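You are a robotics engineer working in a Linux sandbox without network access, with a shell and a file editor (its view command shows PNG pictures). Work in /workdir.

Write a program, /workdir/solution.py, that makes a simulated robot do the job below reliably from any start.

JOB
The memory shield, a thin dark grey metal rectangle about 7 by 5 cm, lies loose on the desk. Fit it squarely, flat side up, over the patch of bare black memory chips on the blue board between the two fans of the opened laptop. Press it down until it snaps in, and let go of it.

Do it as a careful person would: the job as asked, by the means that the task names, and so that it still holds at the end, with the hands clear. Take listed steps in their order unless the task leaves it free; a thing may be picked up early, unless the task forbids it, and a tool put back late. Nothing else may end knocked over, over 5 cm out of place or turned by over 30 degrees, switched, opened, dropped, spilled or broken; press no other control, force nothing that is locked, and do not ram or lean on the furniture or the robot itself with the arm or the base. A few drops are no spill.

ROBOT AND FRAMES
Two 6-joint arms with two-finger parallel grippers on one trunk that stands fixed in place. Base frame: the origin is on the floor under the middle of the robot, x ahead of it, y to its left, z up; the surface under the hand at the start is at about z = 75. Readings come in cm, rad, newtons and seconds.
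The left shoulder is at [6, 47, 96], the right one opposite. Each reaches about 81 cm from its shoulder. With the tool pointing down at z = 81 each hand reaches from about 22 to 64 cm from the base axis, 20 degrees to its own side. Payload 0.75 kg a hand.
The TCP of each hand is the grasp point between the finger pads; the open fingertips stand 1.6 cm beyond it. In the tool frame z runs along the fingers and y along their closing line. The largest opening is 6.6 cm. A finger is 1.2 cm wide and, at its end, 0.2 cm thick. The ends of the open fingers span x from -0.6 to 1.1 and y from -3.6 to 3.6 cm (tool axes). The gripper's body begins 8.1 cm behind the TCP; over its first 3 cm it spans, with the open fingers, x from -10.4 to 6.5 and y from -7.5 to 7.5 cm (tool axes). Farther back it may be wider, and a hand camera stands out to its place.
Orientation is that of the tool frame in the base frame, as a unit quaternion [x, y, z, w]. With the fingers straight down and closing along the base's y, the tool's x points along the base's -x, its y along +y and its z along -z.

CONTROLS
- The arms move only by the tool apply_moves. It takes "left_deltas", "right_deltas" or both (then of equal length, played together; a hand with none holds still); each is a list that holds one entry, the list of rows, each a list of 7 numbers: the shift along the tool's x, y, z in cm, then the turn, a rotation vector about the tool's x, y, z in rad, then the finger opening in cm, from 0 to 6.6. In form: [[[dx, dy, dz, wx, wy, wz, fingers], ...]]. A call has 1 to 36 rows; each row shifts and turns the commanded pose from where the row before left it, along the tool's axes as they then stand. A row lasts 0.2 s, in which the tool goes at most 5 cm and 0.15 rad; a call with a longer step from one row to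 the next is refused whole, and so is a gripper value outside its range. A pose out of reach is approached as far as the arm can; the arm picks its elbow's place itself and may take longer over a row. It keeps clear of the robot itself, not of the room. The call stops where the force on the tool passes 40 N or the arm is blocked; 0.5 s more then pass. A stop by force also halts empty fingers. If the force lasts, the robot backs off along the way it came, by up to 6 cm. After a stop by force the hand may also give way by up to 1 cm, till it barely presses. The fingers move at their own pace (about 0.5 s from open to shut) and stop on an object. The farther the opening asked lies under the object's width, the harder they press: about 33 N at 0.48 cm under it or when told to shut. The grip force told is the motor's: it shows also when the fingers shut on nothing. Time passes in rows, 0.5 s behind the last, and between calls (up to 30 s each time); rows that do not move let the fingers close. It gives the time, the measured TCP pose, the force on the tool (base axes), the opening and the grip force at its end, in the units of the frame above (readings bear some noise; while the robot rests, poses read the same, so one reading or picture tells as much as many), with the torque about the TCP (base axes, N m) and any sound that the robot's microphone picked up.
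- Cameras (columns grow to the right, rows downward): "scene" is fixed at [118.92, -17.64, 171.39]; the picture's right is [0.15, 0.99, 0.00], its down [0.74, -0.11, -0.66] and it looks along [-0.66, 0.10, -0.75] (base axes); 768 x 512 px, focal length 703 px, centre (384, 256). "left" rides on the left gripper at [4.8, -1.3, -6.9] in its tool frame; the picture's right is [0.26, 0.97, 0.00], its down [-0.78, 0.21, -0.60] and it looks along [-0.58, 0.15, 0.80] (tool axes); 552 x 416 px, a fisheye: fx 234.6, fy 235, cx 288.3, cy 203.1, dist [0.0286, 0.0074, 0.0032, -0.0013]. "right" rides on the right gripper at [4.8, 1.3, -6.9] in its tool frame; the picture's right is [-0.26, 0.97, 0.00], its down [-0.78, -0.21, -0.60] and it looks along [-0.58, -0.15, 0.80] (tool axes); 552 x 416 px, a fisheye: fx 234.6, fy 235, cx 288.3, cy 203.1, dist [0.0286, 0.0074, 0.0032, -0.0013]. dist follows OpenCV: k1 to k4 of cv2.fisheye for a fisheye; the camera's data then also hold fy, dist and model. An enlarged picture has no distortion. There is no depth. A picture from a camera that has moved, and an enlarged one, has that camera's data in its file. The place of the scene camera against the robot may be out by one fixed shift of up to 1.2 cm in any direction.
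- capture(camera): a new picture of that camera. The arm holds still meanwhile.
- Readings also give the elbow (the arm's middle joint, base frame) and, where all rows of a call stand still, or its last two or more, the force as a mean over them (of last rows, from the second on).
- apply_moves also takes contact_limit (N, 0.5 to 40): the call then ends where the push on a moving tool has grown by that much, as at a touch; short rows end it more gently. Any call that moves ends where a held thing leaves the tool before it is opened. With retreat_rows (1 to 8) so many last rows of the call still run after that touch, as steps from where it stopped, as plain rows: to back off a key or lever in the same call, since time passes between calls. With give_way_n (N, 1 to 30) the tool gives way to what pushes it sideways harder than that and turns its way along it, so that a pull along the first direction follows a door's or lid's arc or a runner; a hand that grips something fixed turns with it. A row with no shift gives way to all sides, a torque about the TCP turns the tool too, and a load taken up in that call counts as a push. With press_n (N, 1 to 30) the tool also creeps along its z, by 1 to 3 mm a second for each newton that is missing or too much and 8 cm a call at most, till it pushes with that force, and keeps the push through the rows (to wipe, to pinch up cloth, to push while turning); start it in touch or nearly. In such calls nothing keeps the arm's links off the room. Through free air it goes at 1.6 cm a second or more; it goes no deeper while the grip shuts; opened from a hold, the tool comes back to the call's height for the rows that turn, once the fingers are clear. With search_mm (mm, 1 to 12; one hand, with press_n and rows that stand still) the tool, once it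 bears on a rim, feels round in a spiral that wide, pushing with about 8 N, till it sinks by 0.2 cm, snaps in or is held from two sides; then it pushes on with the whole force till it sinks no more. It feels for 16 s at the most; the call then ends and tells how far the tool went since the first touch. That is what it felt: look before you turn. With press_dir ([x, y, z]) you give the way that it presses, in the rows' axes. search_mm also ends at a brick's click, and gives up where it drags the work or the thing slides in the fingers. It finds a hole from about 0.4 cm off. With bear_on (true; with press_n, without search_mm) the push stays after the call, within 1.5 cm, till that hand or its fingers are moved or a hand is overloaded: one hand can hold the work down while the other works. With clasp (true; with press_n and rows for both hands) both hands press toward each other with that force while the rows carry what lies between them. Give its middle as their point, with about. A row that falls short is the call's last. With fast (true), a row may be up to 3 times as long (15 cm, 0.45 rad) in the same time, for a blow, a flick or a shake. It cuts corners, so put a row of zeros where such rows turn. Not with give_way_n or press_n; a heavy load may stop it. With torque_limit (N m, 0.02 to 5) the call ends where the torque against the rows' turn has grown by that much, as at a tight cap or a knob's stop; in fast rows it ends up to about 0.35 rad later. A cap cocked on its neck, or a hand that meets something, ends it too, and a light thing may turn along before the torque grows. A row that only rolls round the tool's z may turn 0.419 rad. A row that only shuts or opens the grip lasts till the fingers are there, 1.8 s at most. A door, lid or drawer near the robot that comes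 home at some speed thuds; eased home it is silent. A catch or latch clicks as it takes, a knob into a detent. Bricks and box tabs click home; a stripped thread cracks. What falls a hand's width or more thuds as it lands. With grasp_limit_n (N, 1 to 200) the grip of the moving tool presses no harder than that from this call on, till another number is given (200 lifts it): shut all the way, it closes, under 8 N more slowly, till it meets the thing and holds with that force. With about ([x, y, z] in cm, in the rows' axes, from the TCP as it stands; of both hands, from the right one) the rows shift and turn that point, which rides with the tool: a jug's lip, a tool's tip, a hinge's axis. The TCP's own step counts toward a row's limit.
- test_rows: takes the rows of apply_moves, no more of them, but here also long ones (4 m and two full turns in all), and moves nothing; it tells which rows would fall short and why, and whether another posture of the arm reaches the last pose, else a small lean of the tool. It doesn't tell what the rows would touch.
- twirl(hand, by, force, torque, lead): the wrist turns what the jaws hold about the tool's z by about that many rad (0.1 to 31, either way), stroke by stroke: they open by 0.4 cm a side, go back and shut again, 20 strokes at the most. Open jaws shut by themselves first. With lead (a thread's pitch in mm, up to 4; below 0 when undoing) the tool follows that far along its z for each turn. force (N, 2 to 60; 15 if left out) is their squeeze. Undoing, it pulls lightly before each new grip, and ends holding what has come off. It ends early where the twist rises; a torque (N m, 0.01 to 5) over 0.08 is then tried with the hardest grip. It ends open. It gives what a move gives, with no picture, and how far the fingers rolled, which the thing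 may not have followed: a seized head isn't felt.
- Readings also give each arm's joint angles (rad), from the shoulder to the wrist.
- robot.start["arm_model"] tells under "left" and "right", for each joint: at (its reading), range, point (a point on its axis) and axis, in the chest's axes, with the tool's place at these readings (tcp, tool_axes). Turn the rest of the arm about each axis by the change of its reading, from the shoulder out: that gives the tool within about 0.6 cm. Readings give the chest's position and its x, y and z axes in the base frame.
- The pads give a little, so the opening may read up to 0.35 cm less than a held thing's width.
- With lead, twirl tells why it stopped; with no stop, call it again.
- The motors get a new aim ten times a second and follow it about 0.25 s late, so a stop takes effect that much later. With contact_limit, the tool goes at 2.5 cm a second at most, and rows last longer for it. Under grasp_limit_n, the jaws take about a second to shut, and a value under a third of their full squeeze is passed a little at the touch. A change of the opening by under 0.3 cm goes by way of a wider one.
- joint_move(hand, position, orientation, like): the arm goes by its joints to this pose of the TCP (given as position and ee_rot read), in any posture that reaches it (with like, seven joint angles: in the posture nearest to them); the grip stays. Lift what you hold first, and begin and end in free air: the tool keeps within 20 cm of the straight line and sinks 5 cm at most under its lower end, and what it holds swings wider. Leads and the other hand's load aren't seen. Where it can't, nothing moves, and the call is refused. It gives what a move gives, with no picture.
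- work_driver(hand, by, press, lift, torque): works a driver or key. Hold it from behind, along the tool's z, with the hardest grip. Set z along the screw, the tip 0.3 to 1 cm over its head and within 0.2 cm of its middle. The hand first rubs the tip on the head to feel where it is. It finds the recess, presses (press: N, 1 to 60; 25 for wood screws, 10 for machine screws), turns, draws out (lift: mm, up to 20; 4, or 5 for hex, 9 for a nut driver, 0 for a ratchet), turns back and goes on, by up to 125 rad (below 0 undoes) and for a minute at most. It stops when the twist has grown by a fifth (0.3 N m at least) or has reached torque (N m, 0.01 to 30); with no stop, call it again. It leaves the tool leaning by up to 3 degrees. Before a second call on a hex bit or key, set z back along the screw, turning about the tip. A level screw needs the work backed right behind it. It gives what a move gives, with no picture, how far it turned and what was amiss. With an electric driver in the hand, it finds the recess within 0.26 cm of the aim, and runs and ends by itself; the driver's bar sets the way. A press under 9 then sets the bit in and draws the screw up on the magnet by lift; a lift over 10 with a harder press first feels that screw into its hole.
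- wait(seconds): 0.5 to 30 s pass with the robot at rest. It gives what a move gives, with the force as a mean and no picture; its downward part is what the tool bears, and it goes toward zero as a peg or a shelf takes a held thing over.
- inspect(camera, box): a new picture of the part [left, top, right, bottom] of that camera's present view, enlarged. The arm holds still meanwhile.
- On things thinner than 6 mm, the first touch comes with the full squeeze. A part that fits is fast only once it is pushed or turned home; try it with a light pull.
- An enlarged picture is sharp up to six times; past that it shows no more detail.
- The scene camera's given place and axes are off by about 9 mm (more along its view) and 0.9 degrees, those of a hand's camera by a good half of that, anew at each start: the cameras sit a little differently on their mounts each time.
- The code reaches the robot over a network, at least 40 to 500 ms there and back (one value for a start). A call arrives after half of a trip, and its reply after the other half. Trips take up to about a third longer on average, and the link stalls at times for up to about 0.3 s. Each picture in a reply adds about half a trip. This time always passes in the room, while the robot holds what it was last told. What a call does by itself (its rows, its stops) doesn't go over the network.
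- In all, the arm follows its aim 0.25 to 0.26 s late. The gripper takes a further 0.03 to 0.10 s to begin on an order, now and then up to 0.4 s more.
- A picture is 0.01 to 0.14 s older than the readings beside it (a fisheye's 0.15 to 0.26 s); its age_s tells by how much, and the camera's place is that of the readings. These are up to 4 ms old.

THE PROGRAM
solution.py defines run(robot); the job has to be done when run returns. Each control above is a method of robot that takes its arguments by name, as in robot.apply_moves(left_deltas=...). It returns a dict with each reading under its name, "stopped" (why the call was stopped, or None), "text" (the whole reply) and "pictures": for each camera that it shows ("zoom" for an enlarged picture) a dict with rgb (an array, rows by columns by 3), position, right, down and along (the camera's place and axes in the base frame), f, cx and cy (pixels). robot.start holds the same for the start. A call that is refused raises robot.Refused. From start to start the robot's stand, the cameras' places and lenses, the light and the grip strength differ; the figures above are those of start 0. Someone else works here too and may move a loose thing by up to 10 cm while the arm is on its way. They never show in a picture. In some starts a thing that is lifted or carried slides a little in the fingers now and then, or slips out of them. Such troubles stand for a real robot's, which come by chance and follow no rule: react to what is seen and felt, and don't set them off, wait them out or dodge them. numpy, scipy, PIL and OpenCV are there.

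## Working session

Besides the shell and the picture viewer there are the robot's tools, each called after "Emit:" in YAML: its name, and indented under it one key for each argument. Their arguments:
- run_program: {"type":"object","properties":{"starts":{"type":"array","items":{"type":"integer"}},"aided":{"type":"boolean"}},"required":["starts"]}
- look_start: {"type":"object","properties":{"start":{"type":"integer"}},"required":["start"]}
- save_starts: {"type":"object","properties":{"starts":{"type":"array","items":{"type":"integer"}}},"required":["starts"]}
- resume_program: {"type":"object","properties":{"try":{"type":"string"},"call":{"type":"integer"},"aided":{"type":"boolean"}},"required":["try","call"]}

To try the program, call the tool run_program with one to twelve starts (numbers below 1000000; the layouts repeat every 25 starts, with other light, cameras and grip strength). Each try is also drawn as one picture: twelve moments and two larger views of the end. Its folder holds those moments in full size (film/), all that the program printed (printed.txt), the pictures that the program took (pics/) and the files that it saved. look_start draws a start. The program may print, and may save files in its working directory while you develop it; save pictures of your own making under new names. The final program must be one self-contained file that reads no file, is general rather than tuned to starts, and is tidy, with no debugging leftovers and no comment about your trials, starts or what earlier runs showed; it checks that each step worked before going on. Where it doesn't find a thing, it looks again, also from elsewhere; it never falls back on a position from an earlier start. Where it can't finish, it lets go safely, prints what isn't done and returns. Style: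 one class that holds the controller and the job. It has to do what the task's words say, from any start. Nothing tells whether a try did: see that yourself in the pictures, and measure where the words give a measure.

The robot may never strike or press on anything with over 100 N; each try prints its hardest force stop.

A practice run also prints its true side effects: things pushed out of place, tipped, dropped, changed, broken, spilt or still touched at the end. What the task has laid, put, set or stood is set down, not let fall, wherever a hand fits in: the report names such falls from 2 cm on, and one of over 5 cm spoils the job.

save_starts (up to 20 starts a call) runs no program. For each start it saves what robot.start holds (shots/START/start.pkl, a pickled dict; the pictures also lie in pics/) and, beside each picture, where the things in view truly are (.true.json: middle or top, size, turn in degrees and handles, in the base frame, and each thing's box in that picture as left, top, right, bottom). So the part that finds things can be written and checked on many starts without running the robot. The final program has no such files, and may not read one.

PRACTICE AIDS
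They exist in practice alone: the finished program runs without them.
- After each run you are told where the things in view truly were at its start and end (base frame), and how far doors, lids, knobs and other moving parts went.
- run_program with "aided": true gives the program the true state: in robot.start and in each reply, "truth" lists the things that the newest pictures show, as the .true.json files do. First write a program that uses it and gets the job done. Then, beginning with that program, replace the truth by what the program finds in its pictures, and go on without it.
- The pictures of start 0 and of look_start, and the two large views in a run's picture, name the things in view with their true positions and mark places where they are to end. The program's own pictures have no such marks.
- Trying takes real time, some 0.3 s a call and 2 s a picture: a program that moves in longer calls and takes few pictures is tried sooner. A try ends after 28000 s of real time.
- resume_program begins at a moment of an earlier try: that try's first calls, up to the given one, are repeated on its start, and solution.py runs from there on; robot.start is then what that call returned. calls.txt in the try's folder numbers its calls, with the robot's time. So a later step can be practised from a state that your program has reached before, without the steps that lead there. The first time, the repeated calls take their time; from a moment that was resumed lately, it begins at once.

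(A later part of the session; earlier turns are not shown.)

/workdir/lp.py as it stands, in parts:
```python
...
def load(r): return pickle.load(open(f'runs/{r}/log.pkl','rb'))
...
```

```bash
cd /workdir && cat mk.sh summ.sh tr.sh dev.py inj.py exp_grip.py; ls runs | tail -20; cat runs/022_start4/printed.txt | head -80
```

```text
# usage: mk.sh [x-range for an injected drop]
if [ -n "$1" ]; then (cat vis.py main.py dev.py inj.py; echo "XR = ($1)") > solution.py; else cat vis.py main.py dev.py > solution.py; fi
python3 -m pyflakes solution.py 2>/dev/null; python3 -c "import ast;ast.parse(open('solution.py').read())"
for d in runs/$1*; do echo "$d: $(grep -E 'INJECT|Setback|Trying|snap|Not done|hand corr|stopped|reach|Error|heard|== push' $d/printed.txt | sed -E 's/ +t([0-9.]+) n.*\[(.heard|.stop|.right|.the)/ t\1 \2/; s/\[ 0. .0.  0.\]//; s/The shield is snapped.*/OK/' | cut -c1-110 | tr '\n' '|') last $(grep shield/seat $d/printed.txt | tail -1 | cut -c14-50) lay $(sed -n '/== lay/,/== press/p' $d/printed.txt | grep -c fit_board)"; done
for d in runs/$1*; do echo "--- $d"; sed -n '/INJECT/,$p' $d/printed.txt | grep -E "TRUE|^==|Setback" | grep -vE "touch_down|find_|let_go" | sed -E 's/laptop.*//; s/TRUE//; s/tilt //' | uniq | tr -s ' ' | tr '\n' '|' | cut -c1-${2:-900}; echo; done


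import pickle, functools
np.set_printoptions(suppress=True, precision=2, linewidth=200)
LOG = []


def show(T):
    return f"{T[:3,3].round(2)}{np.degrees(turn_of(T)).round(1)}"


def _wrap(name, after=None, before=None):
    f = getattr(ShieldFitter, name)
    def g(self, *a, **k):
        if before: before(self, *a, **k)
        r = f(self, *a, **k)
        if after: after(self, r, *a, **k)
        return r
    setattr(ShieldFitter, name, g)


def _play(s, r, aims, **k):
    rep = s.state
    extra = [l for l in rep['text'].split('\n') if not l.startswith(('left_', 'right_', 'time', 'chest', 'right joints', 'left joints', 'stops so far'))]
    print(f"   t{rep['time_s']} n{len(aims)} lag", s.aim[:3, 3] - s.tool()[:3, 3], 'at', rep['right_position'], 'F', rep['right_force'], 'w', rep['right_grip_width'], rep['right_finger_force'], extra or '')


_wrap('play', _play)
for _n in 'find_board find_shield push_clear pick lay press check let_go touch_down'.split():
    _wrap(_n, before=lambda s, *a, _n=_n, **k: print('==', _n))
_wrap('watch_shield', lambda s, r, *a, **k: print('  shield/seat', show(inv(s.seat) @ s.shield), 'tips/shield', show(inv(s.shield) @ s.tips()), 'tipz', (inv(s.seat) @ s.tips())[2, 3].round(2)))
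_wrap('pick', lambda s, r, *a: print('  hand corr', show(inv(HAND) @ s.hand)))
_wrap('find_board', lambda s, r: print('  seat', show(s.seat), 'tips', show(inv(s.seat) @ s.tips()), len(s.patches)))


def _fn(name, fmt):
    f = globals()[name]
    def g(*a, **k):
        r = f(*a, **k); LOG.append((name, a, k, r)); print('    ', name, fmt(r)); return r
    globals()[name] = g


_fn('fit_shield', lambda r: r[1])
_fn('fit_seat', lambda r: round(r[1], 2))
_fn('fit_board', lambda r: r[1])
_fn('search_seat', lambda r: (round(r[0], 2), show(r[1])))
_fn('search_shield', lambda r: [(round(s, 2), show(p)) for s, p in r[:3]])


def _truth(rep):
    t = rep.get('truth') or []
    t = t.get('things', []) if isinstance(t, dict) else t
    t = {e['name']: e for e in t}
    return t


def _cap(name):
    def g(self, *a, **k):
        rep = getattr(self._r, name)(*a, **k)
        t = _truth(rep)
        if 'memory shield' in t and 'opened laptop' in t:
            s, l = t['memory shield'], t['opened laptop']
            print('      TRUE', np.array(s['centre']) - np.array(l['centre']) - (-8.2, 1.0, 0), s.get('yaw'), 'tilt', s.get('tilt'), 'laptop', l['centre'])
        return rep
    return g


class _Spy:
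    def __init__(self, r): self._r = r
    def __getattr__(self, n): return getattr(self._r, n)
    capture = _cap('capture')
    inspect = _cap('inspect')


def run(robot):
    if 'inject' in globals(): inject(robot)
    try:
        ShieldFitter(_Spy(robot)).work()
    finally:
        pickle.dump(LOG, open('log.pkl', 'wb'))
        print(" " * 2500 + "end")


def inject(robot):
    rng = np.random.default_rng(int(abs(sum(robot.start['left_position']) * 100)))
    x, y, yaw = rng.uniform(*XR), rng.uniform(-1, 0.5), rng.uniform(-0.12, 0.12)
    lay = ShieldFitter.lay
    def dropping(self):
        ShieldFitter.lay = lay
        print('INJECT drop at', round(x, 2), round(y, 2), round(yaw, 2))
        self.go(self.seat @ pose((x, y, 2.3), (0, 0, yaw)), self.shield)
        self.shield = self.tips() @ self.held
        self.set_fingers(5.0)
        self.set_fingers(GRIP)
        lay(self)
    ShieldFitter.lay = dropping


def run(robot):
    f = ShieldFitter(_Spy(robot))
    rng = np.random.default_rng(int(abs(sum(robot.start['left_position']) * 100)))
    f.park_left(); f.find_board(); f.find_shield(); f.hover((4.5,), 0); f.pick(WIDE)
    f.spot = f.spot @ pose((-1, 0, 0))
    for k in range(14):
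        try:
            f.let_go()
            try: f.watch_shield()
            except Trouble: f.find_shield(); f.hover((4.5,), 0)
            if f.hemmed_in(ASTRIDE): f.push_clear(); f.find_shield(); f.hover((4.5,), 0)
            force = (6, 12, 28)[k % 3]; share = rng.choice([-0.1, 0, 0.33, 0.5, 0.6])
            f.set_fingers(ASTRIDE); f.hover((2.3, 1.2), MOST_TILT)
            contact = f.touch_down(); z0 = f.tool()[2, 3]
            f.play(line(f.aim, f.raised(contact, SHOULDER_SLACK * share))); F0 = f.state['right_force'][2]
            f.watch_shield(); _, along, height = (inv(f.tips()) @ f.shield)[:3, 3]
            f.set_fingers(GRIP, grasp_limit_n=force); z1 = f.tool()[2, 3]; F1 = f.state['right_force']; st = f.state['stopped']
            f.held = pose((0, along, height))
            print(f'RES force {force} share {share} rise {z1 - z0:.2f} Fz {F0} {F1[2]} {st} w {f.state["right_grip_width"]}', end=' ')
            out = []
            import io, contextlib
            with contextlib.redirect_stdout(io.StringIO()):
                try:
                    f.travel(pose((0, 0, 2.5)) @ contact); f.watch_held(); out.append(show(f.held))
                    a = f.aim
                    f.play(line(a, pose((0, -8, 0)) @ a) + line(pose((0, -8, 0)) @ a, a)); f.watch_held(); out.append(show(f.held))
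                except Trouble as t:
                    out.append('LOST')
            print(out)
        except Trouble as t:
            print('RES trouble', t)
    print(' ' * 2500 + 'end')
018_start21
018_start22
018_start23
018_start24
019_start1
019_start18
019_start2
019_start3
020_start4
020_start5
020_start6
020_start7
020_start8
021_start1
021_start18
021_start2
021_start3
022_start0
022_start2
022_start4
== find_board
      TRUE [-8.7 -1.  -0.9] -90.0 tilt 0 laptop [46.9, -2.0, 76.1]
     search_seat (0.76, '[38.9  -1.8  76.13][0. 0. 0.]')
   t9.6 n21 lag [-0.09  0.16 -0.13] at [38.97, -2.53, 84.81] F [-12.9, -18.4, -0.2] w 6.6 0.1 
      TRUE [-8.7 -1.  -0.9] -90.0 tilt 0 laptop [46.9, -2.0, 76.1]
     search_seat (0.71, '[38.08 -0.16 75.13][ 0.  0. -3.]')
     search_seat (0.8, '[38.3   0.03 77.13][ 0.  0. -3.]')
      TRUE [-8.7 -1.  -0.9] -90.0 tilt 0 laptop [46.9, -2.0, 76.1]
     fit_seat 0.98
   t13.3 n3 lag [-0.03  0.33 -0.17] at [38.37, -0.91, 82.83] F [-11.4, -16.3, 3.2] w 6.6 0.1 
      TRUE [-8.7 -1.  -0.9] -90.0 tilt 0 laptop [46.9, -2.0, 76.1]
     fit_seat 0.96
   t15.1 n3 lag [ 0.09  0.14 -0.15] at [38.41, -0.56, 80.77] F [-9.2, -12.1, 4.2] w 6.6 0.2 
      TRUE [-8.7 -1.  -0.9] -90.0 tilt 0 laptop [46.9, -2.0, 76.1]
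     fit_seat 0.92
  seat [38.44 -0.18 76.69][ 0.8  1.4 -2.2] tips [-0.12  0.27  2.51][0.4 0.1 0.1] 225
== find_shield
   t18.0 n8 lag [ 0.04  0.01 -0.26] at [38.46, -0.43, 81.37] F [-9.8, -10.4, 2.1] w 6.6 0.1 
   t21.5 n14 lag [-0.21 -0.05 -0.65] at [29.71, -2.43, 88.65] F [1.1, 2.6, 6.0] w 6.6 0.1 
      TRUE [-8.7 -1.  -0.9] -90.0 tilt 0 laptop [46.9, -2.0, 76.1]
     search_shield [(0.49, '[29.4  -0.83 76.18][ 0.8  1.4 -2.2]'), (0.29, '[18.53 13.2  76.66][ 0.8  1.4 -2.2]'), (0.22, '[18.08  1.51 76.5 ][ 0.8  1.4 -2.2]')]
     search_shield [(0.37, '[29.53 -0.85 77.37][ 0.8  1.4 -2.2]'), (0.21, '[18.91  1.56 77.67][ 0.8  1.4 -2.2]'), (0.21, '[ 16.64 -12.83  77.51][ 1.7  0.5 84.8]')]
     search_shield [(0.11, '[39.7  -6.5  79.68][-11.8 -25.4  47.7]'), (0.11, '[28.52  0.74 73.89][ 21.7 -21.3 -90.5]'), (0.11, '[ 40.75 -14.33  80.27][ 21.7 -21.3 -90.5]')]
      TRUE [-8.7 -1.  -0.9] -90.0 tilt 0 laptop [46.9, -2.0, 76.1]
     fit_shield [1. 1. 1. 1.]
   t29.6 n6 lag [-0.36 -0.02 -0.55] at [29.92, -1.82, 81.97] F [2.8, 3.4, 5.2] w 6.6 0.0 
      TRUE [-8.7 -1.  -0.9] -90.0 tilt 0 laptop [46.9, -2.0, 76.1]
     fit_shield [1. 1. 1. 1.]
  shield/seat [-8.67 -1.34 -0.85][ 0.1 -0.1 -0.2] tips/shield [0.1  0.03 4.37][-0.4 -0.1  0. ] tipz 3.51
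== pick
   t31.3 n3 lag [-0.25  0.01 -0.5 ] at [29.72, -1.88, 79.85] F [1.0, 3.1, 4.9] w 6.6 0.0 
      TRUE [-8.7 -1.  -0.9] -90.0 tilt 0 laptop [46.9, -2.0, 76.1]
     fit_shield [1. 1. 1. 1.]
  shield/seat [-8.59 -1.44 -0.91][-0.   0.1 -0.3] tips/shield [-0.15  0.03  2.31][0.2 0.1 0.2] tipz 1.4
   t32.9 n3 lag [-0.12  0.09 -0.34] at [29.72, -2.0, 78.89] F [-2.5, -4.8, 4.6] w 6.6 0.1 
      TRUE [-8.7 -1.  -0.9] -90.0 tilt 0 laptop [46.9, -2.0, 76.1]
     fit_shield [1. 1. 1. 1.]
  shield/seat [-8.55 -1.44 -0.87][ 0.   0.1 -0.3] tips/shield [-0.16 -0.11  1.3 ][-0.3  0.3  0.4] tipz 0.43
== touch_down
   t34.5 n2 lag [-0.11  0.1  -0.24] at [29.71, -2.01, 78.54] F [-4.1, -4.9, 4.7] w 6.6 0.0 
   t35.5 n2 lag [-0.14  0.09 -0.26] at [29.74, -2.0, 78.32] F [-4.8, -6.2, 3.8] w 6.6 0.1 
   t36.6 n2 lag [-0.19  0.07 -0.38] at [29.8, -1.97, 78.19] F [-1.6, -2.8, 4.7] w 6.6 0.1 
   t37.8 n2 lag [-0.2   0.08 -0.35] at [29.81, -1.98, 77.91] F [-3.0, -2.7, 5.1] w 6.6 0.0 
   t38.9 n2 lag [-0.18  0.08 -0.3 ] at [29.79, -1.98, 77.61] F [-3.0, -4.3, 4.5] w 6.6 0.1 
   t40.0 n2 lag [-0.24  0.01 -0.4 ] at [29.85, -1.91, 77.47] F [-0.2, -0.5, 4.6] w 6.6 0.1 
   t41.0 n2 lag [-0.22  0.04 -0.33] at [29.83, -1.94, 77.15] F [-1.6, -2.2, 4.5] w 6.6 0.1 
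   t42.1 n2 lag [-0.23  0.01 -0.43] at [29.84, -1.91, 77.0] F [-0.9, -1.5, 5.9] w 6.6 0.0 
   t43.2 n2 lag [-0.24  0.04 -0.5 ] at [29.85, -1.94, 76.82] F [-1.2, -1.6, 6.6] w 6.59 0.2 
   t44.2 n2 lag [-0.27  0.03 -0.73] at [29.88, -1.93, 76.81] F [-2.4, -3.3, 9.7] w 6.55 0.0 
   t45.3 n2 lag [-0.29  0.02 -0.97] at [29.9, -1.92, 76.8] F [-2.0, -5.0, 14.0] w 6.52 0.0 
   t46.4 n2 lag [-0.3   0.01 -1.19] at [29.91, -1.91, 76.77] F [-7.6, -12.7, 16.5] w 6.49 0.0 
   t47.4 n2 lag [-0.33 -0.01 -1.44] at [29.94, -1.89, 76.77] F [-8.3, -16.9, 20.9] w 6.48 0.0 
   t48.3 n1 lag [-0.1   0.31  0.45] at [29.88, -1.87, 76.9] F [-1.9, -4.5, -0.6] w 6.6 0.0 
      TRUE [-8.7 -1.  -0.9] -90.0 tilt 0 laptop [46.9, -2.0, 76.1]
     fit_shield [1. 1. 1. 1.]
  shield/seat [-8.48 -1.46 -0.86][ 0.1 -0.1 -0.3] tips/shield [-0.02  0.03 -0.7 ][-0.3  0.4 -0.1] tipz -1.55
   t51.5 n3 lag [-0.09  0.28  0.4 ] at [29.87, -1.84, 76.95] F [-3.7, -6.2, 1.0] w 3.91 11.9 
   t53.8 n8 lag [-0.22  0.01 -0.38] at [29.83, -1.91, 79.6] F [-1.9, -3.1, 4.7] w 3.91 11.6 
      TRUE [-9.  -1.   1.6] -90.0 tilt 4 laptop [46.9, -2.0, 76.1]
     fit_shield [1. 1. 1. 1.]
  shield/seat [-8.87 -1.48  1.65][ 4.5  0.  -0.6] tips/shield [ 0.26 -0.   -0.5 ][-4.7  0.3  0.4] tipz 1.15
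  hand corr [-0.26  0.    0.28][ 0. -0.  0.]
== let_go
   t56.3 n7 lag [-0.31 -0.15 -0.41] at [29.92, -1.75, 80.63] F [-3.0, -5.8, 2.8] w 3.91 11.9 
   t58.4 n7 lag [-0.36 -0.09 -0.53] at [29.28, -1.99, 79.93] F [2.3, 2.6, 5.5] w 3.91 11.9 
   t59.7 n3 lag [-0.33 -0.02 -0.43] at [29.19, -1.99, 78.22] F [0.4, -4.1, 4.8] w 3.91 11.6 
== touch_down
   t60.8 n2 lag [-0.33 -0.05 -0.46] at [29.19, -1.96, 78.01] F [-0.2, -1.1, 4.9] w 3.91 11.7 
   t61.9 n2 lag [-0.32 -0.08 -0.54] at [29.18, -1.93, 77.84] F [1.5, 0.2, 6.9] w 3.91 11.3 
   t62.9 n2 lag [-0.33 -0.12 -0.58] at [29.19, -1.89, 77.63] F [1.7, 3.4, 5.6] w 3.91 12.0 
   t64.0 n2 lag [-0.29 -0.05 -0.5 ] at [29.15, -1.96, 77.3] F [0.7, 0.4, 4.9] w 3.91 11.7 
   t65.1 n2 lag [-0.26 -0.01 -0.52] at [29.12, -2.0, 77.08] F [-0.5, -2.7, 5.8] w 3.91 11.5 
   t66.2 n2 lag [-0.27 -0.04 -0.67] at [29.13, -1.97, 76.98] F [-1.5, -1.9, 8.2] w 3.91 11.6 
   t67.2 n2 lag [-0.27 -0.05 -0.89] at [29.13, -1.96, 76.95] F [-3.0, -5.7, 10.7] w 3.91 11.8 
   t68.3 n2 lag [-0.3  -0.13 -1.07] at [29.16, -1.88, 76.88] F [-3.3, -7.7, 12.8] w 3.9 11.3 
   t69.4 n2 lag [-0.27 -0.14 -1.22] at [29.13, -1.87, 76.79] F [-5.3, -10.0, 14.7] w 3.9 11.4 
   t70.5 n2 lag [-0.34 -0.2  -1.45] at [29.2, -1.81, 76.77] F [-2.2, -7.3, 19.1] w 3.91 11.4 
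   t71.5 n2 lag [-0.37 -0.24 -1.7 ] at [29.23, -1.77, 76.77] F [-3.4, -8.4, 20.8] w 3.91 11.9 
   t72.6 n2 lag [-0.42 -0.33 -1.93] at [29.28, -1.68, 76.75] F [-3.9, -9.0, 24.1] w 3.91 11.3 
   t73.5 n1 lag [-0.23  0.02  0.06] at [29.27, -1.68, 76.77] F [1.5, 3.4, 1.4] w 3.91 11.3 
```

```bash
cd /workdir && grep -n -B14 -A3 -m2 "out of reach" runs/022_start4/printed.txt | cut -c1-330; grep RES runs/022_start4/printed.txt | cut -c1-200; ls runs/022_start4; tail -5 runs/022_start4/calls.txt | cut -c1-300
```

```text
244-   t226.0 n2 lag [-0.32 -0.32 -1.86] at [29.23, -1.81, 78.32] F [1.9, 4.5, 5.0] w 3.84 23.5 
245-   t227.1 n2 lag [-0.33 -0.32 -1.77] at [29.24, -1.8, 77.99] F [1.0, 4.3, 5.5] w 3.84 23.6 
246-   t228.1 n2 lag [-0.31 -0.24 -1.68] at [29.22, -1.88, 77.65] F [1.5, 2.9, 5.3] w 3.84 23.3 
247-   t229.2 n2 lag [-0.31 -0.2  -1.65] at [29.22, -1.92, 77.37] F [-0.4, 2.2, 4.9] w 3.84 23.6 
248-   t230.2 n2 lag [-0.32 -0.23 -1.78] at [29.23, -1.89, 77.25] F [0.6, 0.6, 5.2] w 2.95 0.0 
249-   t231.1 n2 lag [0. 0. 0.] at [29.19, -1.92, 77.16] F [-5.1, -8.9, 0.0] w 3.18 0.7 ['stopped in row 1 (right hand): the held thing left the tool; the commanded pose is now the measured one']
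250-   t232.0 n1 lag [0.23 0.3  0.96] at [29.13, -1.89, 77.22] F [7.5, 14.2, -6.3] w 3.17 0.1 
251-   t233.4 n3 lag [0.19 0.26 0.95] at [29.17, -1.85, 77.23] F [8.2, 15.6, -6.4] w 4.58 0.0 
252-   t235.7 n8 lag [-0.11 -0.19 -0.81] at [29.47, -1.4, 81.99] F [-3.3, -5.4, 3.3] w 4.58 0.1 
253-   t237.5 n3 lag [-0.13 -0.14 -0.76] at [29.49, -1.45, 81.94] F [0.3, -0.6, 4.0] w 6.58 0.1 
254-      TRUE [-9.6 -0.9 -0.9] -90.0 tilt 0 laptop [46.9, -2.0, 76.1]
255-     fit_shield [0.9  0.37 1.   0.43]
256-  shield/seat [-9.51 -1.38  1.06][ -0.  -19.   -0.4] tips/shield [1.11 0.47 2.49][ 1.9 18.   0. ] tipz 3.77
257-   t239.3 n3 lag [-0.03 -0.12 -0.68] at [29.39, -1.47, 81.86] F [-5.7, -9.6, 3.0] w 4.97 0.0 
258:   t242.1 n40 lag [0. 0. 0.] at [29.26, -1.65, 80.16] F [9.1, 15.4, -5.4] w 4.97 0.0 ['right hand out of reach, approached as far as the arm can: row 10 (row 10: joint 6 at its end (1 is at the shoulder); short by 0.1 cm and 0.052 rad)']
259-RES trouble the arm was stopped (None)
260-== let_go
261:RES trouble a pose is out of reach
262-== let_go
263-RES trouble a pose is out of reach
264-== let_go
RES force 6 share 0.0 rise 0.01 Fz 4.0 4.3 None w 3.93 ['[0.02 0.09 0.54][-0.4 -0.  -0.2]', 'LOST']
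RES force 12 share 0.0 rise 0.00 Fz 7.1 4.7 None w 3.89 ['[ 0.03 -0.04  0.53][ 3.   0.3 -0.1]', '[ 0.03 -0.05  0.54][ 3.   0.3 -0.1]']
RES force 28 share 0.0 rise 0.03 Fz 7.4 6.8 None w 3.84 ['[0.02 0.02 0.44][ 0.8 -0.3 -0.1]', '[0.   0.07 0.51][ 0.9 -0.3 -0.1]']
RES trouble the arm was stopped (None)
RES trouble a pose is out of reach
RES trouble a pose is out of reach
RES trouble a pose is out of reach
RES trouble a pose is out of reach
RES trouble a pose is out of reach
RES trouble a pose is out of reach
RES trouble a pose is out of reach
RES trouble a pose is out of reach
RES trouble a pose is out of reach
RES trouble a pose is out of reach
calls.txt
film
film.png
pics
printed.txt
solution.py
176 235.7 s apply_moves
177 237.5 s apply_moves
178 237.7 s inspect
179 239.3 s apply_moves
180 242.1 s apply_moves
```

```bash
cd /workdir && python3 - <<'E'
import pickle,glob
s=pickle.load(open(sorted(glob.glob('shots/*/start.pkl'))[0],'rb'))
import numpy as np
np.set_printoptions(suppress=True,precision=2)
for k,v in s['arm_model']['right'].items(): print(k,np.array(v))
E
ls shots | head -40; cat t_reach.py | head -40
```

```text
at [0.88 0.17 0.   1.47 0.   1.51 0.88]
range [[-3.05  3.05]
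 [-1.82  1.22]
 [ 0.    0.  ]
 [ 0.03  3.11]
 [-3.05  3.05]
 [-1.83  2.2 ]
 [-3.05  3.05]]
point [[  6.   -47.    -4.81]
 [  6.   -47.     0.  ]
 [  6.   -47.     0.  ]
 [ 12.87 -38.63  28.61]
 [ 25.54 -23.21  27.27]
 [ 31.87 -15.5   26.6 ]
 [ 31.79 -15.56  16.13]]
axis [[ 0.    0.    1.  ]
 [-0.77  0.63  0.  ]
 [ 0.    0.    0.  ]
 [-0.77  0.63  0.  ]
 [ 0.63  0.77 -0.07]
 [-0.77  0.63  0.  ]
 [-0.01 -0.01 -1.  ]]
slides [False False False False False False False]
tcp [ 31.73 -15.62   6.63]
tool_axes [[-1.   -0.    0.01]
 [-0.    1.   -0.01]
 [-0.01 -0.01 -1.  ]]
0
1
10
11
12
13
14
15
16
17
18
19
2
20
21
22
23
24
25
26
27
28
29
3
30
31
32
33
34
35
36
37
38
39
4
5
6
7
8
9
import pickle,json
exec(open('vis.py').read()); exec(open('main.py').read())
np.set_printoptions(suppress=True, precision=2, linewidth=200)
class R: pass
for s in (0,1,2):
    r=R(); r.start=pickle.load(open(f'shots/{s}/start.pkl','rb'))
    f=ShieldFitter(r)
    t=[e for e in json.load(open(f'shots/{s}/pics/000_scene.true.json'))['things'] if e['name']=='opened laptop'][0]['centre']
    seat=pose((t[0]-8.2,t[1]+1,76.13))
    if s==0: print(f.arm['range'][JOINTS].T)
    j=f.joints_for(above(seat,3)@inv(HAND)); print(s,seat[:3,3],j)
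    f.joints=lambda j=j:j
    for tilt in (-0.35,-0.45,-0.55,0.2):
        print('  tilt',tilt,f.joints_for(seat@pose((-4,0,0),(0,tilt,0))@inv(HAND)))
    for x,y in ((-8.7,-1),(-8.7,9),(-8.7,-11),(-15,-1),(-14,7),(-14,-9)):
        ok=[a for a in range(-120,181,10) if f.joints_for(seat@pose((x,y,-1),(0,0,np.radians(a)))@inv(HAND)) is not None and f.joints_for(seat@pose((x,y,7),(0,0,np.radians(a)))@inv(HAND)) is not None]
        print('  at',x,y,'yaw ok',(min(ok),max(ok),len(ok)==(max(ok)-min(ok))//10+1) if ok else None)
    print('  vantage',[f.joints_for(seat@pose((x,y-2,10))@inv(HAND)) is not None for x,y in [(-9, 0), (-9, -12), (-10, 6), (0, 0), (0, -12), (-9, -24)]])
```

```bash
cd /workdir && sed -n '190,245p' runs/022_start4/printed.txt | grep -v -E "TRUE|fit_" | cut -c1-260; grep -h RES runs/022_start[02]/printed.txt | cut -c1-170
```

```text
     search_shield [(0.18, '[ 17.68 -20.29  76.18][ 0.8  1.4 -2.2]'), (0.16, '[18.36 -3.37 76.42][ 0.8  1.4 -5.2]'), (0.13, '[ 14.96 -12.37  76.37][ -0.3   1.8 -83.2]')]
     search_shield [(0.27, '[ 18.41 -20.33  77.36][ 0.8  1.4 -2.2]'), (0.16, '[15.59 -8.64 77.6 ][ -0.4   1.8 -86.2]'), (0.14, '[19.07 -3.35 77.59][ 0.8  1.4 -2.2]')]
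     search_shield [(0.11, '[ 39.58 -22.78  79.71][ 21.7 -21.3 -90.5]'), (0.11, '[ 39.8  -14.78  79.78][  6.7 -26.7 -28.8]'), (0.07, '[ 36.67 -18.39  78.19][ -4.7 -26.9  18.2]')]
   t187.1 n7 lag [-0.1   0.25 -1.22] at [29.71, -2.94, 87.77] F [-8.6, -16.2, -0.8] w 6.59 0.0 
     search_shield [(0.44, '[28.71 -0.4  76.21][ 0.8  1.4 -2.2]'), (0.19, '[18.08  1.51 76.5 ][ 0.8  1.4 -2.2]'), (0.19, '[ 16.4  -13.44  76.32][ -0.5   1.8 -92.2]')]
     search_shield [(0.31, '[28.84 -0.42 77.39][ 0.8  1.4 -2.2]'), (0.22, '[19.    1.26 77.66][ 0.8  1.4 -2.2]'), (0.19, '[ 16.64 -12.74  77.51][ 1.7  0.5 84.8]')]
     search_shield [(0.1, '[39.14 -6.81 79.39][-12.5 -25.2  50.6]'), (0.09, '[28.99  1.32 74.12][ 21.7 -21.3 -90.5]'), (0.09, '[41.25 -7.87 80.49][  2.4 -27.2 -11.2]')]
   t192.4 n5 lag [-0.27  0.21 -1.3 ] at [29.45, -1.33, 81.93] F [-6.5, -14.8, 3.2] w 6.59 0.1 
  shield/seat [-9.49 -0.94 -0.87][ 0.3 -0.1 -0.5] tips/shield [0.17 0.11 4.6 ][-1.2  0.3  0.5] tipz 3.74
   t194.9 n3 lag [-0.33 -0.04 -1.33] at [29.51, -1.08, 81.96] F [-0.1, -1.5, 2.3] w 5.02 0.1 
   t196.1 n3 lag [-0.45 -0.32 -1.76] at [29.4, -1.16, 80.04] F [2.4, 3.1, 5.4] w 5.02 0.0 
  shield/seat [-9.42 -1.04 -0.85][ 0.3 -0.1 -0.6] tips/shield [0.1  0.38 2.7 ][ 0.3 -0.4 -0.1] tipz 1.86
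   t198.1 n5 lag [-0.39 -0.38 -1.68] at [29.24, -1.43, 78.48] F [1.6, 2.7, 5.1] w 5.02 0.1 
  shield/seat [-9.36 -1.07 -0.88][ 0.2  0.  -0.6] tips/shield [-0.08  0.07  1.17][-0.4 -0.1 -0.1] tipz 0.29
== touch_down
   t199.5 n2 lag [-0.35 -0.32 -1.63] at [29.21, -1.49, 78.18] F [1.3, 1.1, 5.1] w 5.02 0.1 
   t200.6 n2 lag [-0.35 -0.31 -1.68] at [29.21, -1.5, 77.99] F [-0.6, 1.0, 5.6] w 5.02 0.1 
   t201.6 n2 lag [-0.36 -0.3  -1.66] at [29.22, -1.51, 77.72] F [-0.5, 0.7, 5.7] w 5.02 0.1 
   t202.7 n2 lag [-0.35 -0.32 -1.72] at [29.21, -1.49, 77.53] F [2.2, 4.5, 5.1] w 5.02 0.0 
   t203.8 n2 lag [-0.32 -0.23 -1.61] at [29.18, -1.57, 77.17] F [-0.3, -1.1, 4.7] w 5.02 0.1 
   t204.9 n2 lag [-0.34 -0.26 -1.66] at [29.2, -1.54, 76.98] F [0.8, 1.6, 5.4] w 5.02 0.0 
   t205.9 n2 lag [-0.34 -0.29 -1.7 ] at [29.2, -1.51, 76.77] F [1.7, 3.2, 8.0] w 5.02 0.1 
   t207.0 n2 lag [-0.36 -0.29 -1.94] at [29.22, -1.51, 76.76] F [-0.9, -1.0, 9.8] w 5.0 0.1 
   t208.0 n2 lag [-0.38 -0.29 -2.19] at [29.24, -1.51, 76.76] F [-1.9, -4.5, 15.1] w 4.95 0.0 
   t209.1 n2 lag [-0.38 -0.27 -2.42] at [29.24, -1.53, 76.75] F [-2.6, -7.8, 17.6] w 4.91 0.0 
   t210.2 n2 lag [-0.41 -0.29 -2.67] at [29.27, -1.51, 76.75] F [-13.3, -23.9, 21.3] w 4.88 0.0 
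   t211.2 n1 lag [-0.35 -0.28 -1.7 ] at [29.21, -1.52, 76.77] F [-6.3, -9.8, 7.4] w 4.97 0.0 
  shield/seat [-9.28 -1.1  -0.88][ 0.1  0.2 -0.7] tips/shield [-0.15 -0.02 -0.54][-0.6 -0.  -0.1] tipz -1.42
   t213.5 n3 lag [-0.46 -0.27 -1.71] at [29.32, -1.53, 76.78] F [-5.1, -7.6, 6.8] w 3.84 23.3 
RES force 28 share 0.0 rise 0.03 Fz 7.4 6.8 None w 3.84 ['[0.02 0.02 0.44][ 0.8 -0.3 -0.1]', '[0.   0.07 0.51][ 0.9 -0.3 -0.1]']
== let_go
   t221.6 n7 lag [-0.24  0.12 -1.37] at [29.1, -1.92, 79.94] F [-7.5, -12.8, 2.6] w 3.84 23.9 
   t223.7 n7 lag [-0.32 -0.21 -1.61] at [29.29, -1.6, 80.07] F [-2.1, -2.3, 3.3] w 3.84 23.3 
   t224.9 n3 lag [-0.35 -0.38 -1.8 ] at [29.26, -1.75, 78.51] F [3.2, 4.1, 5.8] w 3.84 23.7 
== touch_down
   t226.0 n2 lag [-0.32 -0.32 -1.86] at [29.23, -1.81, 78.32] F [1.9, 4.5, 5.0] w 3.84 23.5 
   t227.1 n2 lag [-0.33 -0.32 -1.77] at [29.24, -1.8, 77.99] F [1.0, 4.3, 5.5] w 3.84 23.6 
RES force 6 share 0.5 rise 0.02 Fz -3.7 0.7 None w 3.9 ['[0.   0.17 0.4 ][ 0.4 -0.8  0. ]', '[0.01 0.18 0.42][ 0.3 -0.8 -0.1]']
RES force 12 share 0.0 rise 0.01 Fz 7.9 4.7 None w 3.91 ['[ 0.01 -0.1   0.43][ 0.1 -0.5  0.6]', '[ 0.02 -0.08  0.4 ][ 0.2 -0.5  0.6]']
RES force 28 share 0.0 rise 0.01 Fz 8.5 6.1 None w 3.85 ['[0.02 0.2  0.51][ 0.8  0.1 -0.3]', '[0.03 0.24 0.51][ 0.8  0.2 -0.3]']
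RES force 6 share 0.6 rise 0.11 Fz -5.8 -0.3 None w 3.92 ['[-0.02 -0.13  0.35][-0.3 -0.2  0.3]', '[ 0.01 -0.16  0.33][-0.2 -0.2  0.2]']
RES force 12 share 0.6 rise 0.10 Fz -3.1 -3.6 None w 3.17 ['LOST']
RES force 28 share 0.33 rise 0.07 Fz -1.9 0.6 None w 3.87 ['[-0.01  0.05  0.41][-0.1 -0.8  0.3]', '[-0.    0.07  0.43][-0.1 -0.8  0.5]']
RES force 6 share 0.6 rise 0.07 Fz -7.1 -0.9 None w 3.92 ['[-0.   -0.27  0.3 ][-0.7  1.   1.2]', '[-0.02 -0.22  0.32][-0.6  1.1  1.1]']
RES force 12 share 0.5 rise 0.04 Fz -5.6 -0.6 None w 3.92 ['[0.   0.11 0.4 ][ 0.2 -0.7  0.3]', '[-0.01  0.18  0.39][ 0.3 -0.8  0.2]']
RES force 28 share 0.33 rise 0.03 Fz -2.6 0.5 None w 3.85 ['[ 0.   -0.22  0.49][-0.5  0.7  0.6]', '[ 0.01 -0.22  0.48][-0.6  0.8  0.7]']
RES force 6 share -0.1 rise -0.02 Fz 6.0 7.4 None w 3.88 ['[0.02 0.26 0.43][ 0.3 -0.7 -0.2]', '[0.03 0.28 0.44][ 0.2 -0.8 -0.1]']
RES force 12 share 0.6 rise 0.08 Fz -7.2 -1.0 None w 3.91 ['[-0.   -0.14  0.33][-0.3  0.   0.5]', '[ 0.02 -0.15  0.32][-0.2 -0.   0.6]']
RES force 28 share 0.5 rise 0.06 Fz -4.6 0.3 None w 3.89 ['[0.02 0.15 0.41][ 0.1 -1.1 -0.3]', '[0.02 0.18 0.43][ 0.2 -1.  -0.2]']
RES force 6 share 0.6 rise 0.10 Fz -7.1 -1.2 None w 3.88 ['[-0.09  1.6   0.1 ][-2.9 -1.2  2.2]', '[-0.06  1.64  0.14][-3.  -1.2  1.6]']
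RES force 12 share 0.0 rise 0.00 Fz 6.7 2.9 None w 3.9 ['[-0.03 -0.23  0.38][-0.3  0.2  0.3]', '[ 0.02 -0.25  0.41][-0.3  0.2  0.4]']
RES force 6 share 0.5 rise 0.08 Fz -2.8 -0.9 None w 3.9 ['[ 0.01 -0.22  0.4 ][ 0.3 -0.7 -0.2]', '[ 0.01 -0.22  0.35][ 0.3 -0.8 -0.2]']
RES force 12 share 0.6 rise 0.10 Fz -5.6 -0.2 None w 3.89 ['[ 0.   -0.14  0.39][ 0.2 -0.6  0.1]', '[ 0.02 -0.09  0.41][ 0.2 -0.5  0.1]']
RES force 28 share 0.33 rise 0.07 Fz -0.3 -0.2 None w 3.89 ['[-0.    0.13  0.46][ 0.9 -1.1 -0.3]', '[-0.01  0.09  0.46][ 1.  -1.2 -0.3]']
RES force 6 share 0.5 rise 0.12 Fz -3.9 -0.3 None w 3.92 ['[-0.02 -0.01  0.38][ 0.8 -0.5 -0.1]', '[0.01 0.04 0.39][ 0.7 -0.5 -0.1]']
RES force 12 share 0.33 rise 0.06 Fz -0.5 -0.8 None w 3.89 ['[-0.01  0.24  0.35][ 0.8 -0.8 -0. ]', '[-0.02  0.28  0.41][ 0.8 -0.9 -0.1]']
RES force 28 share 0.6 rise 0.12 Fz -7.3 -1.5 None w 3.85 ['[0.01 0.03 0.44][ 0.5 -0.8 -0. ]', '[0.   0.07 0.46][ 0.5 -0.9 -0. ]']
RES force 6 share -0.1 rise 0.01 Fz 12.8 7.8 None w 3.9 ['[-0.01  0.07  0.45][ 0.4 -0.6 -0.1]', '[0.   0.14 0.46][ 0.4 -0.7 -0.1]']
RES force 12 share -0.1 rise -0.01 Fz 12.4 7.0 None w 3.86 ['[0.01 0.09 0.47][ 0.7 -0.6 -0.2]', '[-0.02  0.13  0.42][ 0.8 -0.6 -0.2]']
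RES force 28 share 0.33 rise 0.04 Fz 0.5 -0.1 None w 3.86 ['[-0.01 -0.23  0.56][-0.4  0.7  0.2]', '[ 0.   -0.24  0.53][-0.4  0.7  0.2]']
RES force 6 share 0.5 rise 0.14 Fz -3.0 0.0 None w 3.91 ['[-0.02  0.06  0.38][ 0.3 -0.3  0.1]', '[-0.02  0.08  0.33][ 0.3 -0.3  0.1]']
RES force 12 share 0.5 rise 0.09 Fz -5.9 -0.9 None w 3.89 ['[-0.01 -0.04  0.39][ 0.8 -0.8 -0. ]', '[-0.02  0.03  0.37][ 0.9 -0.7  0. ]']
RES force 28 share 0.33 rise 0.04 Fz 1.4 -0.5 None w 3.88 ['[-0.    0.17  0.54][ 0.3 -0.6  0.1]', '[-0.02  0.16  0.51][ 0.3 -0.5  0. ]']
RES force 6 share 0.33 rise 0.03 Fz 4.2 -1.4 None w 3.93 ['[ 0.02 -0.    0.44][ 0.7 -0.8 -0.1]', '[-0.    0.07  0.41][ 0.7 -0.7 -0. ]']
RES force 12 share 0.5 rise 0.06 Fz -2.3 0.2 None w 3.89 ['[ 0.02 -0.14  0.38][ 0.2 -0.3  0.1]', '[-0.03 -0.1   0.37][ 0.1 -0.4  0.1]']
```

```bash
cd /workdir && bash summ.sh 021; for d in runs/021*; do grep -H INJECT $d/printed.txt; done
```

```text
runs/021_start1:   hand corr [ 0.26 -0.    0.28]|INJECT drop at -4.58 0.43 -0.12|Setback: the shield is not between the fingers.|== push_clear|Setback: the shield lay against the laptop.|== push_clear|Setback: the shield lay against the laptop.|  hand corr [ 0.26 -0.    0.28]| t188.7 'stopped in row 9 (right hand): the held thing left the tool; the commanded pose is now the measured o|Setback: the arm was stopped (stopped in row 9 (right hand): the held thing left the tool; the commanded pose |Setback: the shield is not between the fingers.|Not done: the shield is not snapped in over the memory chips.| last  [-3.26 -3.5   0.52][  0.  -38.5  -0. lay 9
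runs/021_start18:   hand corr [ 0.79 -0.   -2.01]|INJECT drop at -4.63 -0.1 -0.03|Setback: the shield is not between the fingers.|== push_clear|Setback: the shield lay against the laptop.|  hand corr [ 0.79 -0.   -2.01]| t171.6 'heard: snap']|OK| last  [0.01 0.02 0.55][0.1 0.6 0.1] tips/s lay 8
runs/021_start2:   hand corr [ 0.04 -0.   -0.1 ]|INJECT drop at -3.55 -0.01 0.08|Setback: the shield is not between the fingers.|  hand corr [ 0.04 -0.   -0.1 ]| t150.4 'heard: snap']|OK| last  [0.01 0.03 0.52][ 0.1 -0.2  0.1] tip lay 18
runs/021_start3:   hand corr [-0.16 -0.   -0.25]|INJECT drop at -3.52 -0.04 0.06|Setback: the shield is not between the fingers.|  hand corr [-0.16 -0.   -0.25]| t152.1 'heard: snap']|OK| last  [0.01 0.03 0.51][ 0.1 -0.1  0.5] tip lay 16
runs/021_start1/printed.txt:INJECT drop at -4.58 0.43 -0.12
runs/021_start18/printed.txt:INJECT drop at -4.63 -0.1 -0.03
runs/021_start2/printed.txt:INJECT drop at -3.55 -0.01 0.08
runs/021_start3/printed.txt:INJECT drop at -3.52 -0.04 0.06
```

```bash
cd /workdir && sed -n '/the held thing left/,$p' runs/021_start1/printed.txt | grep -v -E "fit_|search_" | cut -c1-200 | tail -60
```

```text
   t203.1 n2 lag [-0.57 -0.38 -2.89] at [30.27, -2.4, 76.8] F [-7.2, -14.9, 19.2] w 3.13 0.1 
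   t204.1 n2 lag [-0.59 -0.39 -3.14] at [30.29, -2.39, 76.8] F [-7.8, -17.2, 21.3] w 3.11 0.0 
   t204.9 n1 lag [-0.36 -0.02 -1.16] at [30.26, -2.39, 76.82] F [-3.1, -5.2, 3.2] w 3.15 0.0 
   t206.2 n3 lag [-0.3  -0.06 -1.19] at [30.2, -2.35, 76.85] F [-1.0, -2.3, 0.4] w 4.57 0.0 
   t208.4 n8 lag [-0.36 -0.35 -2.2 ] at [30.26, -2.06, 80.86] F [-1.2, -1.9, 4.8] w 4.57 0.0 
   t209.8 n3 lag [-0.35 -0.34 -2.12] at [30.25, -2.07, 80.78] F [-1.2, -1.9, 4.2] w 6.56 0.0 
== find_board
   t211.8 n7 lag [-0.02 -0.28 -2.06] at [38.42, -1.29, 81.54] F [-13.6, -16.6, 2.2] w 6.56 0.0 
      TRUE [-3.3 -3.4  0.3] -90.0 tilt 39 laptop [47.0, -2.0, 76.1]
  seat [38.92 -0.58 76.62][ 1.5  1.4 -2.3] tips [-0.33 -0.03  3.63][-0.4  0.2 -0.2] 225
== find_shield
   t216.3 n16 lag [-0.16 -0.24 -1.88] at [31.38, -13.78, 87.72] F [-1.1, -1.5, 4.5] w 6.56 0.0 
      TRUE [-3.3 -3.4  0.3] -90.0 tilt 39 laptop [47.0, -2.0, 76.1]
      TRUE [-3.3 -3.4  0.3] -90.0 tilt 39 laptop [47.0, -2.0, 76.1]
      TRUE [-3.3 -3.4  0.3] -90.0 tilt 39 laptop [47.0, -2.0, 76.1]
      TRUE [-3.3 -3.4  0.3] -90.0 tilt 39 laptop [47.0, -2.0, 76.1]
      TRUE [-3.3 -3.4  0.3] -90.0 tilt 39 laptop [47.0, -2.0, 76.1]
   t225.7 n8 lag [-0.13  0.05 -1.85] at [29.8, -3.38, 87.7] F [-9.0, -14.6, -0.8] w 6.56 0.0 
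      TRUE [-3.3 -3.4  0.3] -90.0 tilt 39 laptop [47.0, -2.0, 76.1]
      TRUE [-3.3 -3.4  0.3] -90.0 tilt 39 laptop [47.0, -2.0, 76.1]
   t230.9 n6 lag [-0.01 -0.09 -1.93] at [35.04, -4.64, 82.96] F [-10.0, -11.4, 3.1] w 6.56 0.0 
      TRUE [-3.3 -3.4  0.3] -90.0 tilt 39 laptop [47.0, -2.0, 76.1]
      TRUE [-3.3 -3.4  0.3] -90.0 tilt 39 laptop [47.0, -2.0, 76.1]
  shield/seat [-3.39 -3.5   0.52][  0.1 -39.1   0.1] tips/shield [2.55 0.05 3.72][-0.7 39.5  0.2] tipz 5.01
== pick
   t233.6 n3 lag [-0.09 -0.19 -1.97] at [35.12, -4.54, 83.0] F [-5.1, -5.8, 3.4] w 5.06 0.1 
   t236.4 n11 lag [-0.42 -0.44 -2.25] at [35.29, -4.43, 80.9] F [-0.3, 1.3, 4.3] w 5.06 0.0 
      TRUE [-3.3 -3.4  0.3] -90.0 tilt 39 laptop [47.0, -2.0, 76.1]
      TRUE [-3.3 -3.4  0.3] -90.0 tilt 39 laptop [47.0, -2.0, 76.1]
  shield/seat [-3.26 -3.48  0.53][  0.3 -38.6  -0.3] tips/shield [2.18 0.61 1.76][-0.1 17.  -0.9] tipz 3.27
   t238.7 n4 lag [-0.44 -0.68 -2.29] at [34.73, -4.73, 79.74] F [-0.1, 1.7, 4.3] w 5.06 0.1 
      TRUE [-3.3 -3.4  0.3] -90.0 tilt 39 laptop [47.0, -2.0, 76.1]
      TRUE [-3.3 -3.4  0.3] -90.0 tilt 39 laptop [47.0, -2.0, 76.1]
  shield/seat [-3.37 -3.43  0.48][ -0.3 -38.7  -0. ] tips/shield [0.98 0.28 1.26][-0.5 19.4  0.1] tipz 2.07
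== touch_down
   t240.8 n2 lag [-0.36 -0.54 -2.22] at [34.65, -4.87, 79.42] F [-1.1, 0.7, 6.7] w 5.06 0.2 
   t241.8 n2 lag [-0.36 -0.52 -2.15] at [34.65, -4.89, 79.1] F [-0.9, 0.0, 5.2] w 5.06 0.0 
   t242.8 n2 lag [-0.36 -0.52 -2.16] at [34.65, -4.89, 78.87] F [-1.1, -0.6, 5.1] w 5.06 0.0 
   t243.8 n2 lag [-0.38 -0.53 -2.16] at [34.67, -4.88, 78.62] F [0.1, 0.3, 6.4] w 5.06 0.0 
   t244.7 n2 lag [-0.37 -0.52 -2.15] at [34.66, -4.89, 78.36] F [-0.8, -0.8, 5.1] w 5.06 0.0 
   t245.7 n2 lag [-0.4  -0.52 -2.12] at [34.69, -4.89, 78.09] F [-0.4, -1.3, 5.4] w 5.06 0.0 
   t246.7 n2 lag [-0.25 -0.45 -2.04] at [34.54, -4.96, 77.76] F [-5.1, -5.8, 4.4] w 5.06 0.1 
   t247.6 n2 lag [-0.22 -0.36 -1.93] at [34.51, -5.05, 77.4] F [-7.1, -10.1, 6.8] w 5.08 0.0 
   t248.6 n2 lag [-0.23 -0.39 -2.17] at [34.53, -5.02, 77.4] F [-5.1, -8.9, 9.7] w 5.09 0.2 
   t249.6 n2 lag [-0.26 -0.4  -2.42] at [34.56, -5.01, 77.4] F [-9.2, -13.1, 14.8] w 5.11 0.9 
   t250.6 n2 lag [-0.28 -0.43 -2.71] at [34.58, -4.98, 77.44] F [-10.5, -14.7, 18.8] w 5.11 1.4 
   t251.5 n2 lag [-0.32 -0.47 -2.96] at [34.62, -4.94, 77.44] F [-11.0, -13.7, 22.6] w 5.13 1.0 
   t252.3 n1 lag [-0.07 -0.15 -0.97] at [34.59, -4.93, 77.45] F [-0.2, 0.9, -0.9] w 5.07 0.1 
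      TRUE [-3.3 -3.4  0.3] -90.0 tilt 39 laptop [47.0, -2.0, 76.1]
  shield/seat [-3.26 -3.5   0.52][  0.  -38.5  -0.1] tips/shield [-0.63  0.06 -0.46][-1.2 19.9  1.2] tipz -0.23
   t254.3 n3 lag [-0.26 -0.19 -1.2 ] at [34.78, -4.89, 77.68] F [2.2, 6.0, 1.0] w 3.33 3.9 
   t256.4 n8 lag [-0.38 -0.47 -2.06] at [34.67, -4.94, 80.43] F [-3.1, -3.3, 3.5] w 3.16 0.1 
Setback: the shield is not between the fingers.
Not done: the shield is not snapped in over the memory chips.
== let_go
   t257.6 n3 lag [-0.41 -0.49 -2.04] at [34.7, -4.92, 80.41] F [1.5, 2.7, 5.6] w 4.56 0.0 
   t259.8 n8 lag [-0.18 -0.17 -1.96] at [34.47, -5.24, 83.33] F [-4.7, -8.4, 2.4] w 4.56 0.0 
   t261.2 n3 lag [-0.19 -0.18 -1.91] at [34.48, -5.23, 83.28] F [-6.1, -10.2, 1.7] w 6.56 0.0 
   t264.5 n14 lag [-0.06 -0.13 -1.65] at [28.35, -15.28, 90.02] F [-2.5, -2.6, 1.0] w 6.56 0.0 
                                                                                                                                                                                                        
```

```bash
cd /workdir && sed -n '/INJECT/,/== lay/p' runs/021_start2/printed.txt | grep -v -E "fit_|search_" | cut -c1-200 | tail -45; ls runs/021_start1/pics | tail -12
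```

```text
INJECT drop at -3.55 -0.01 0.08
   t52.3 n5 lag [ 0.06  0.01 -0.27] at [39.97, -1.48, 80.02] F [-17.2, -19.6, 1.6] w 3.89 9.8 
   t53.7 n3 lag [ 0.04 -0.01 -0.26] at [39.99, -1.46, 80.01] F [-15.8, -17.7, 0.9] w 4.99 0.1 
   t55.8 n3 lag [ 0.03 -0.   -0.23] at [40.0, -1.47, 79.98] F [-2.1, -1.2, 2.6] w 3.21 0.0 
== lay
192_zoom.json
192_zoom.png
195_zoom.json
195_zoom.png
196_zoom.json
196_zoom.png
198_zoom.json
198_zoom.png
199_zoom.json
199_zoom.png
214_zoom.json
214_zoom.png
```

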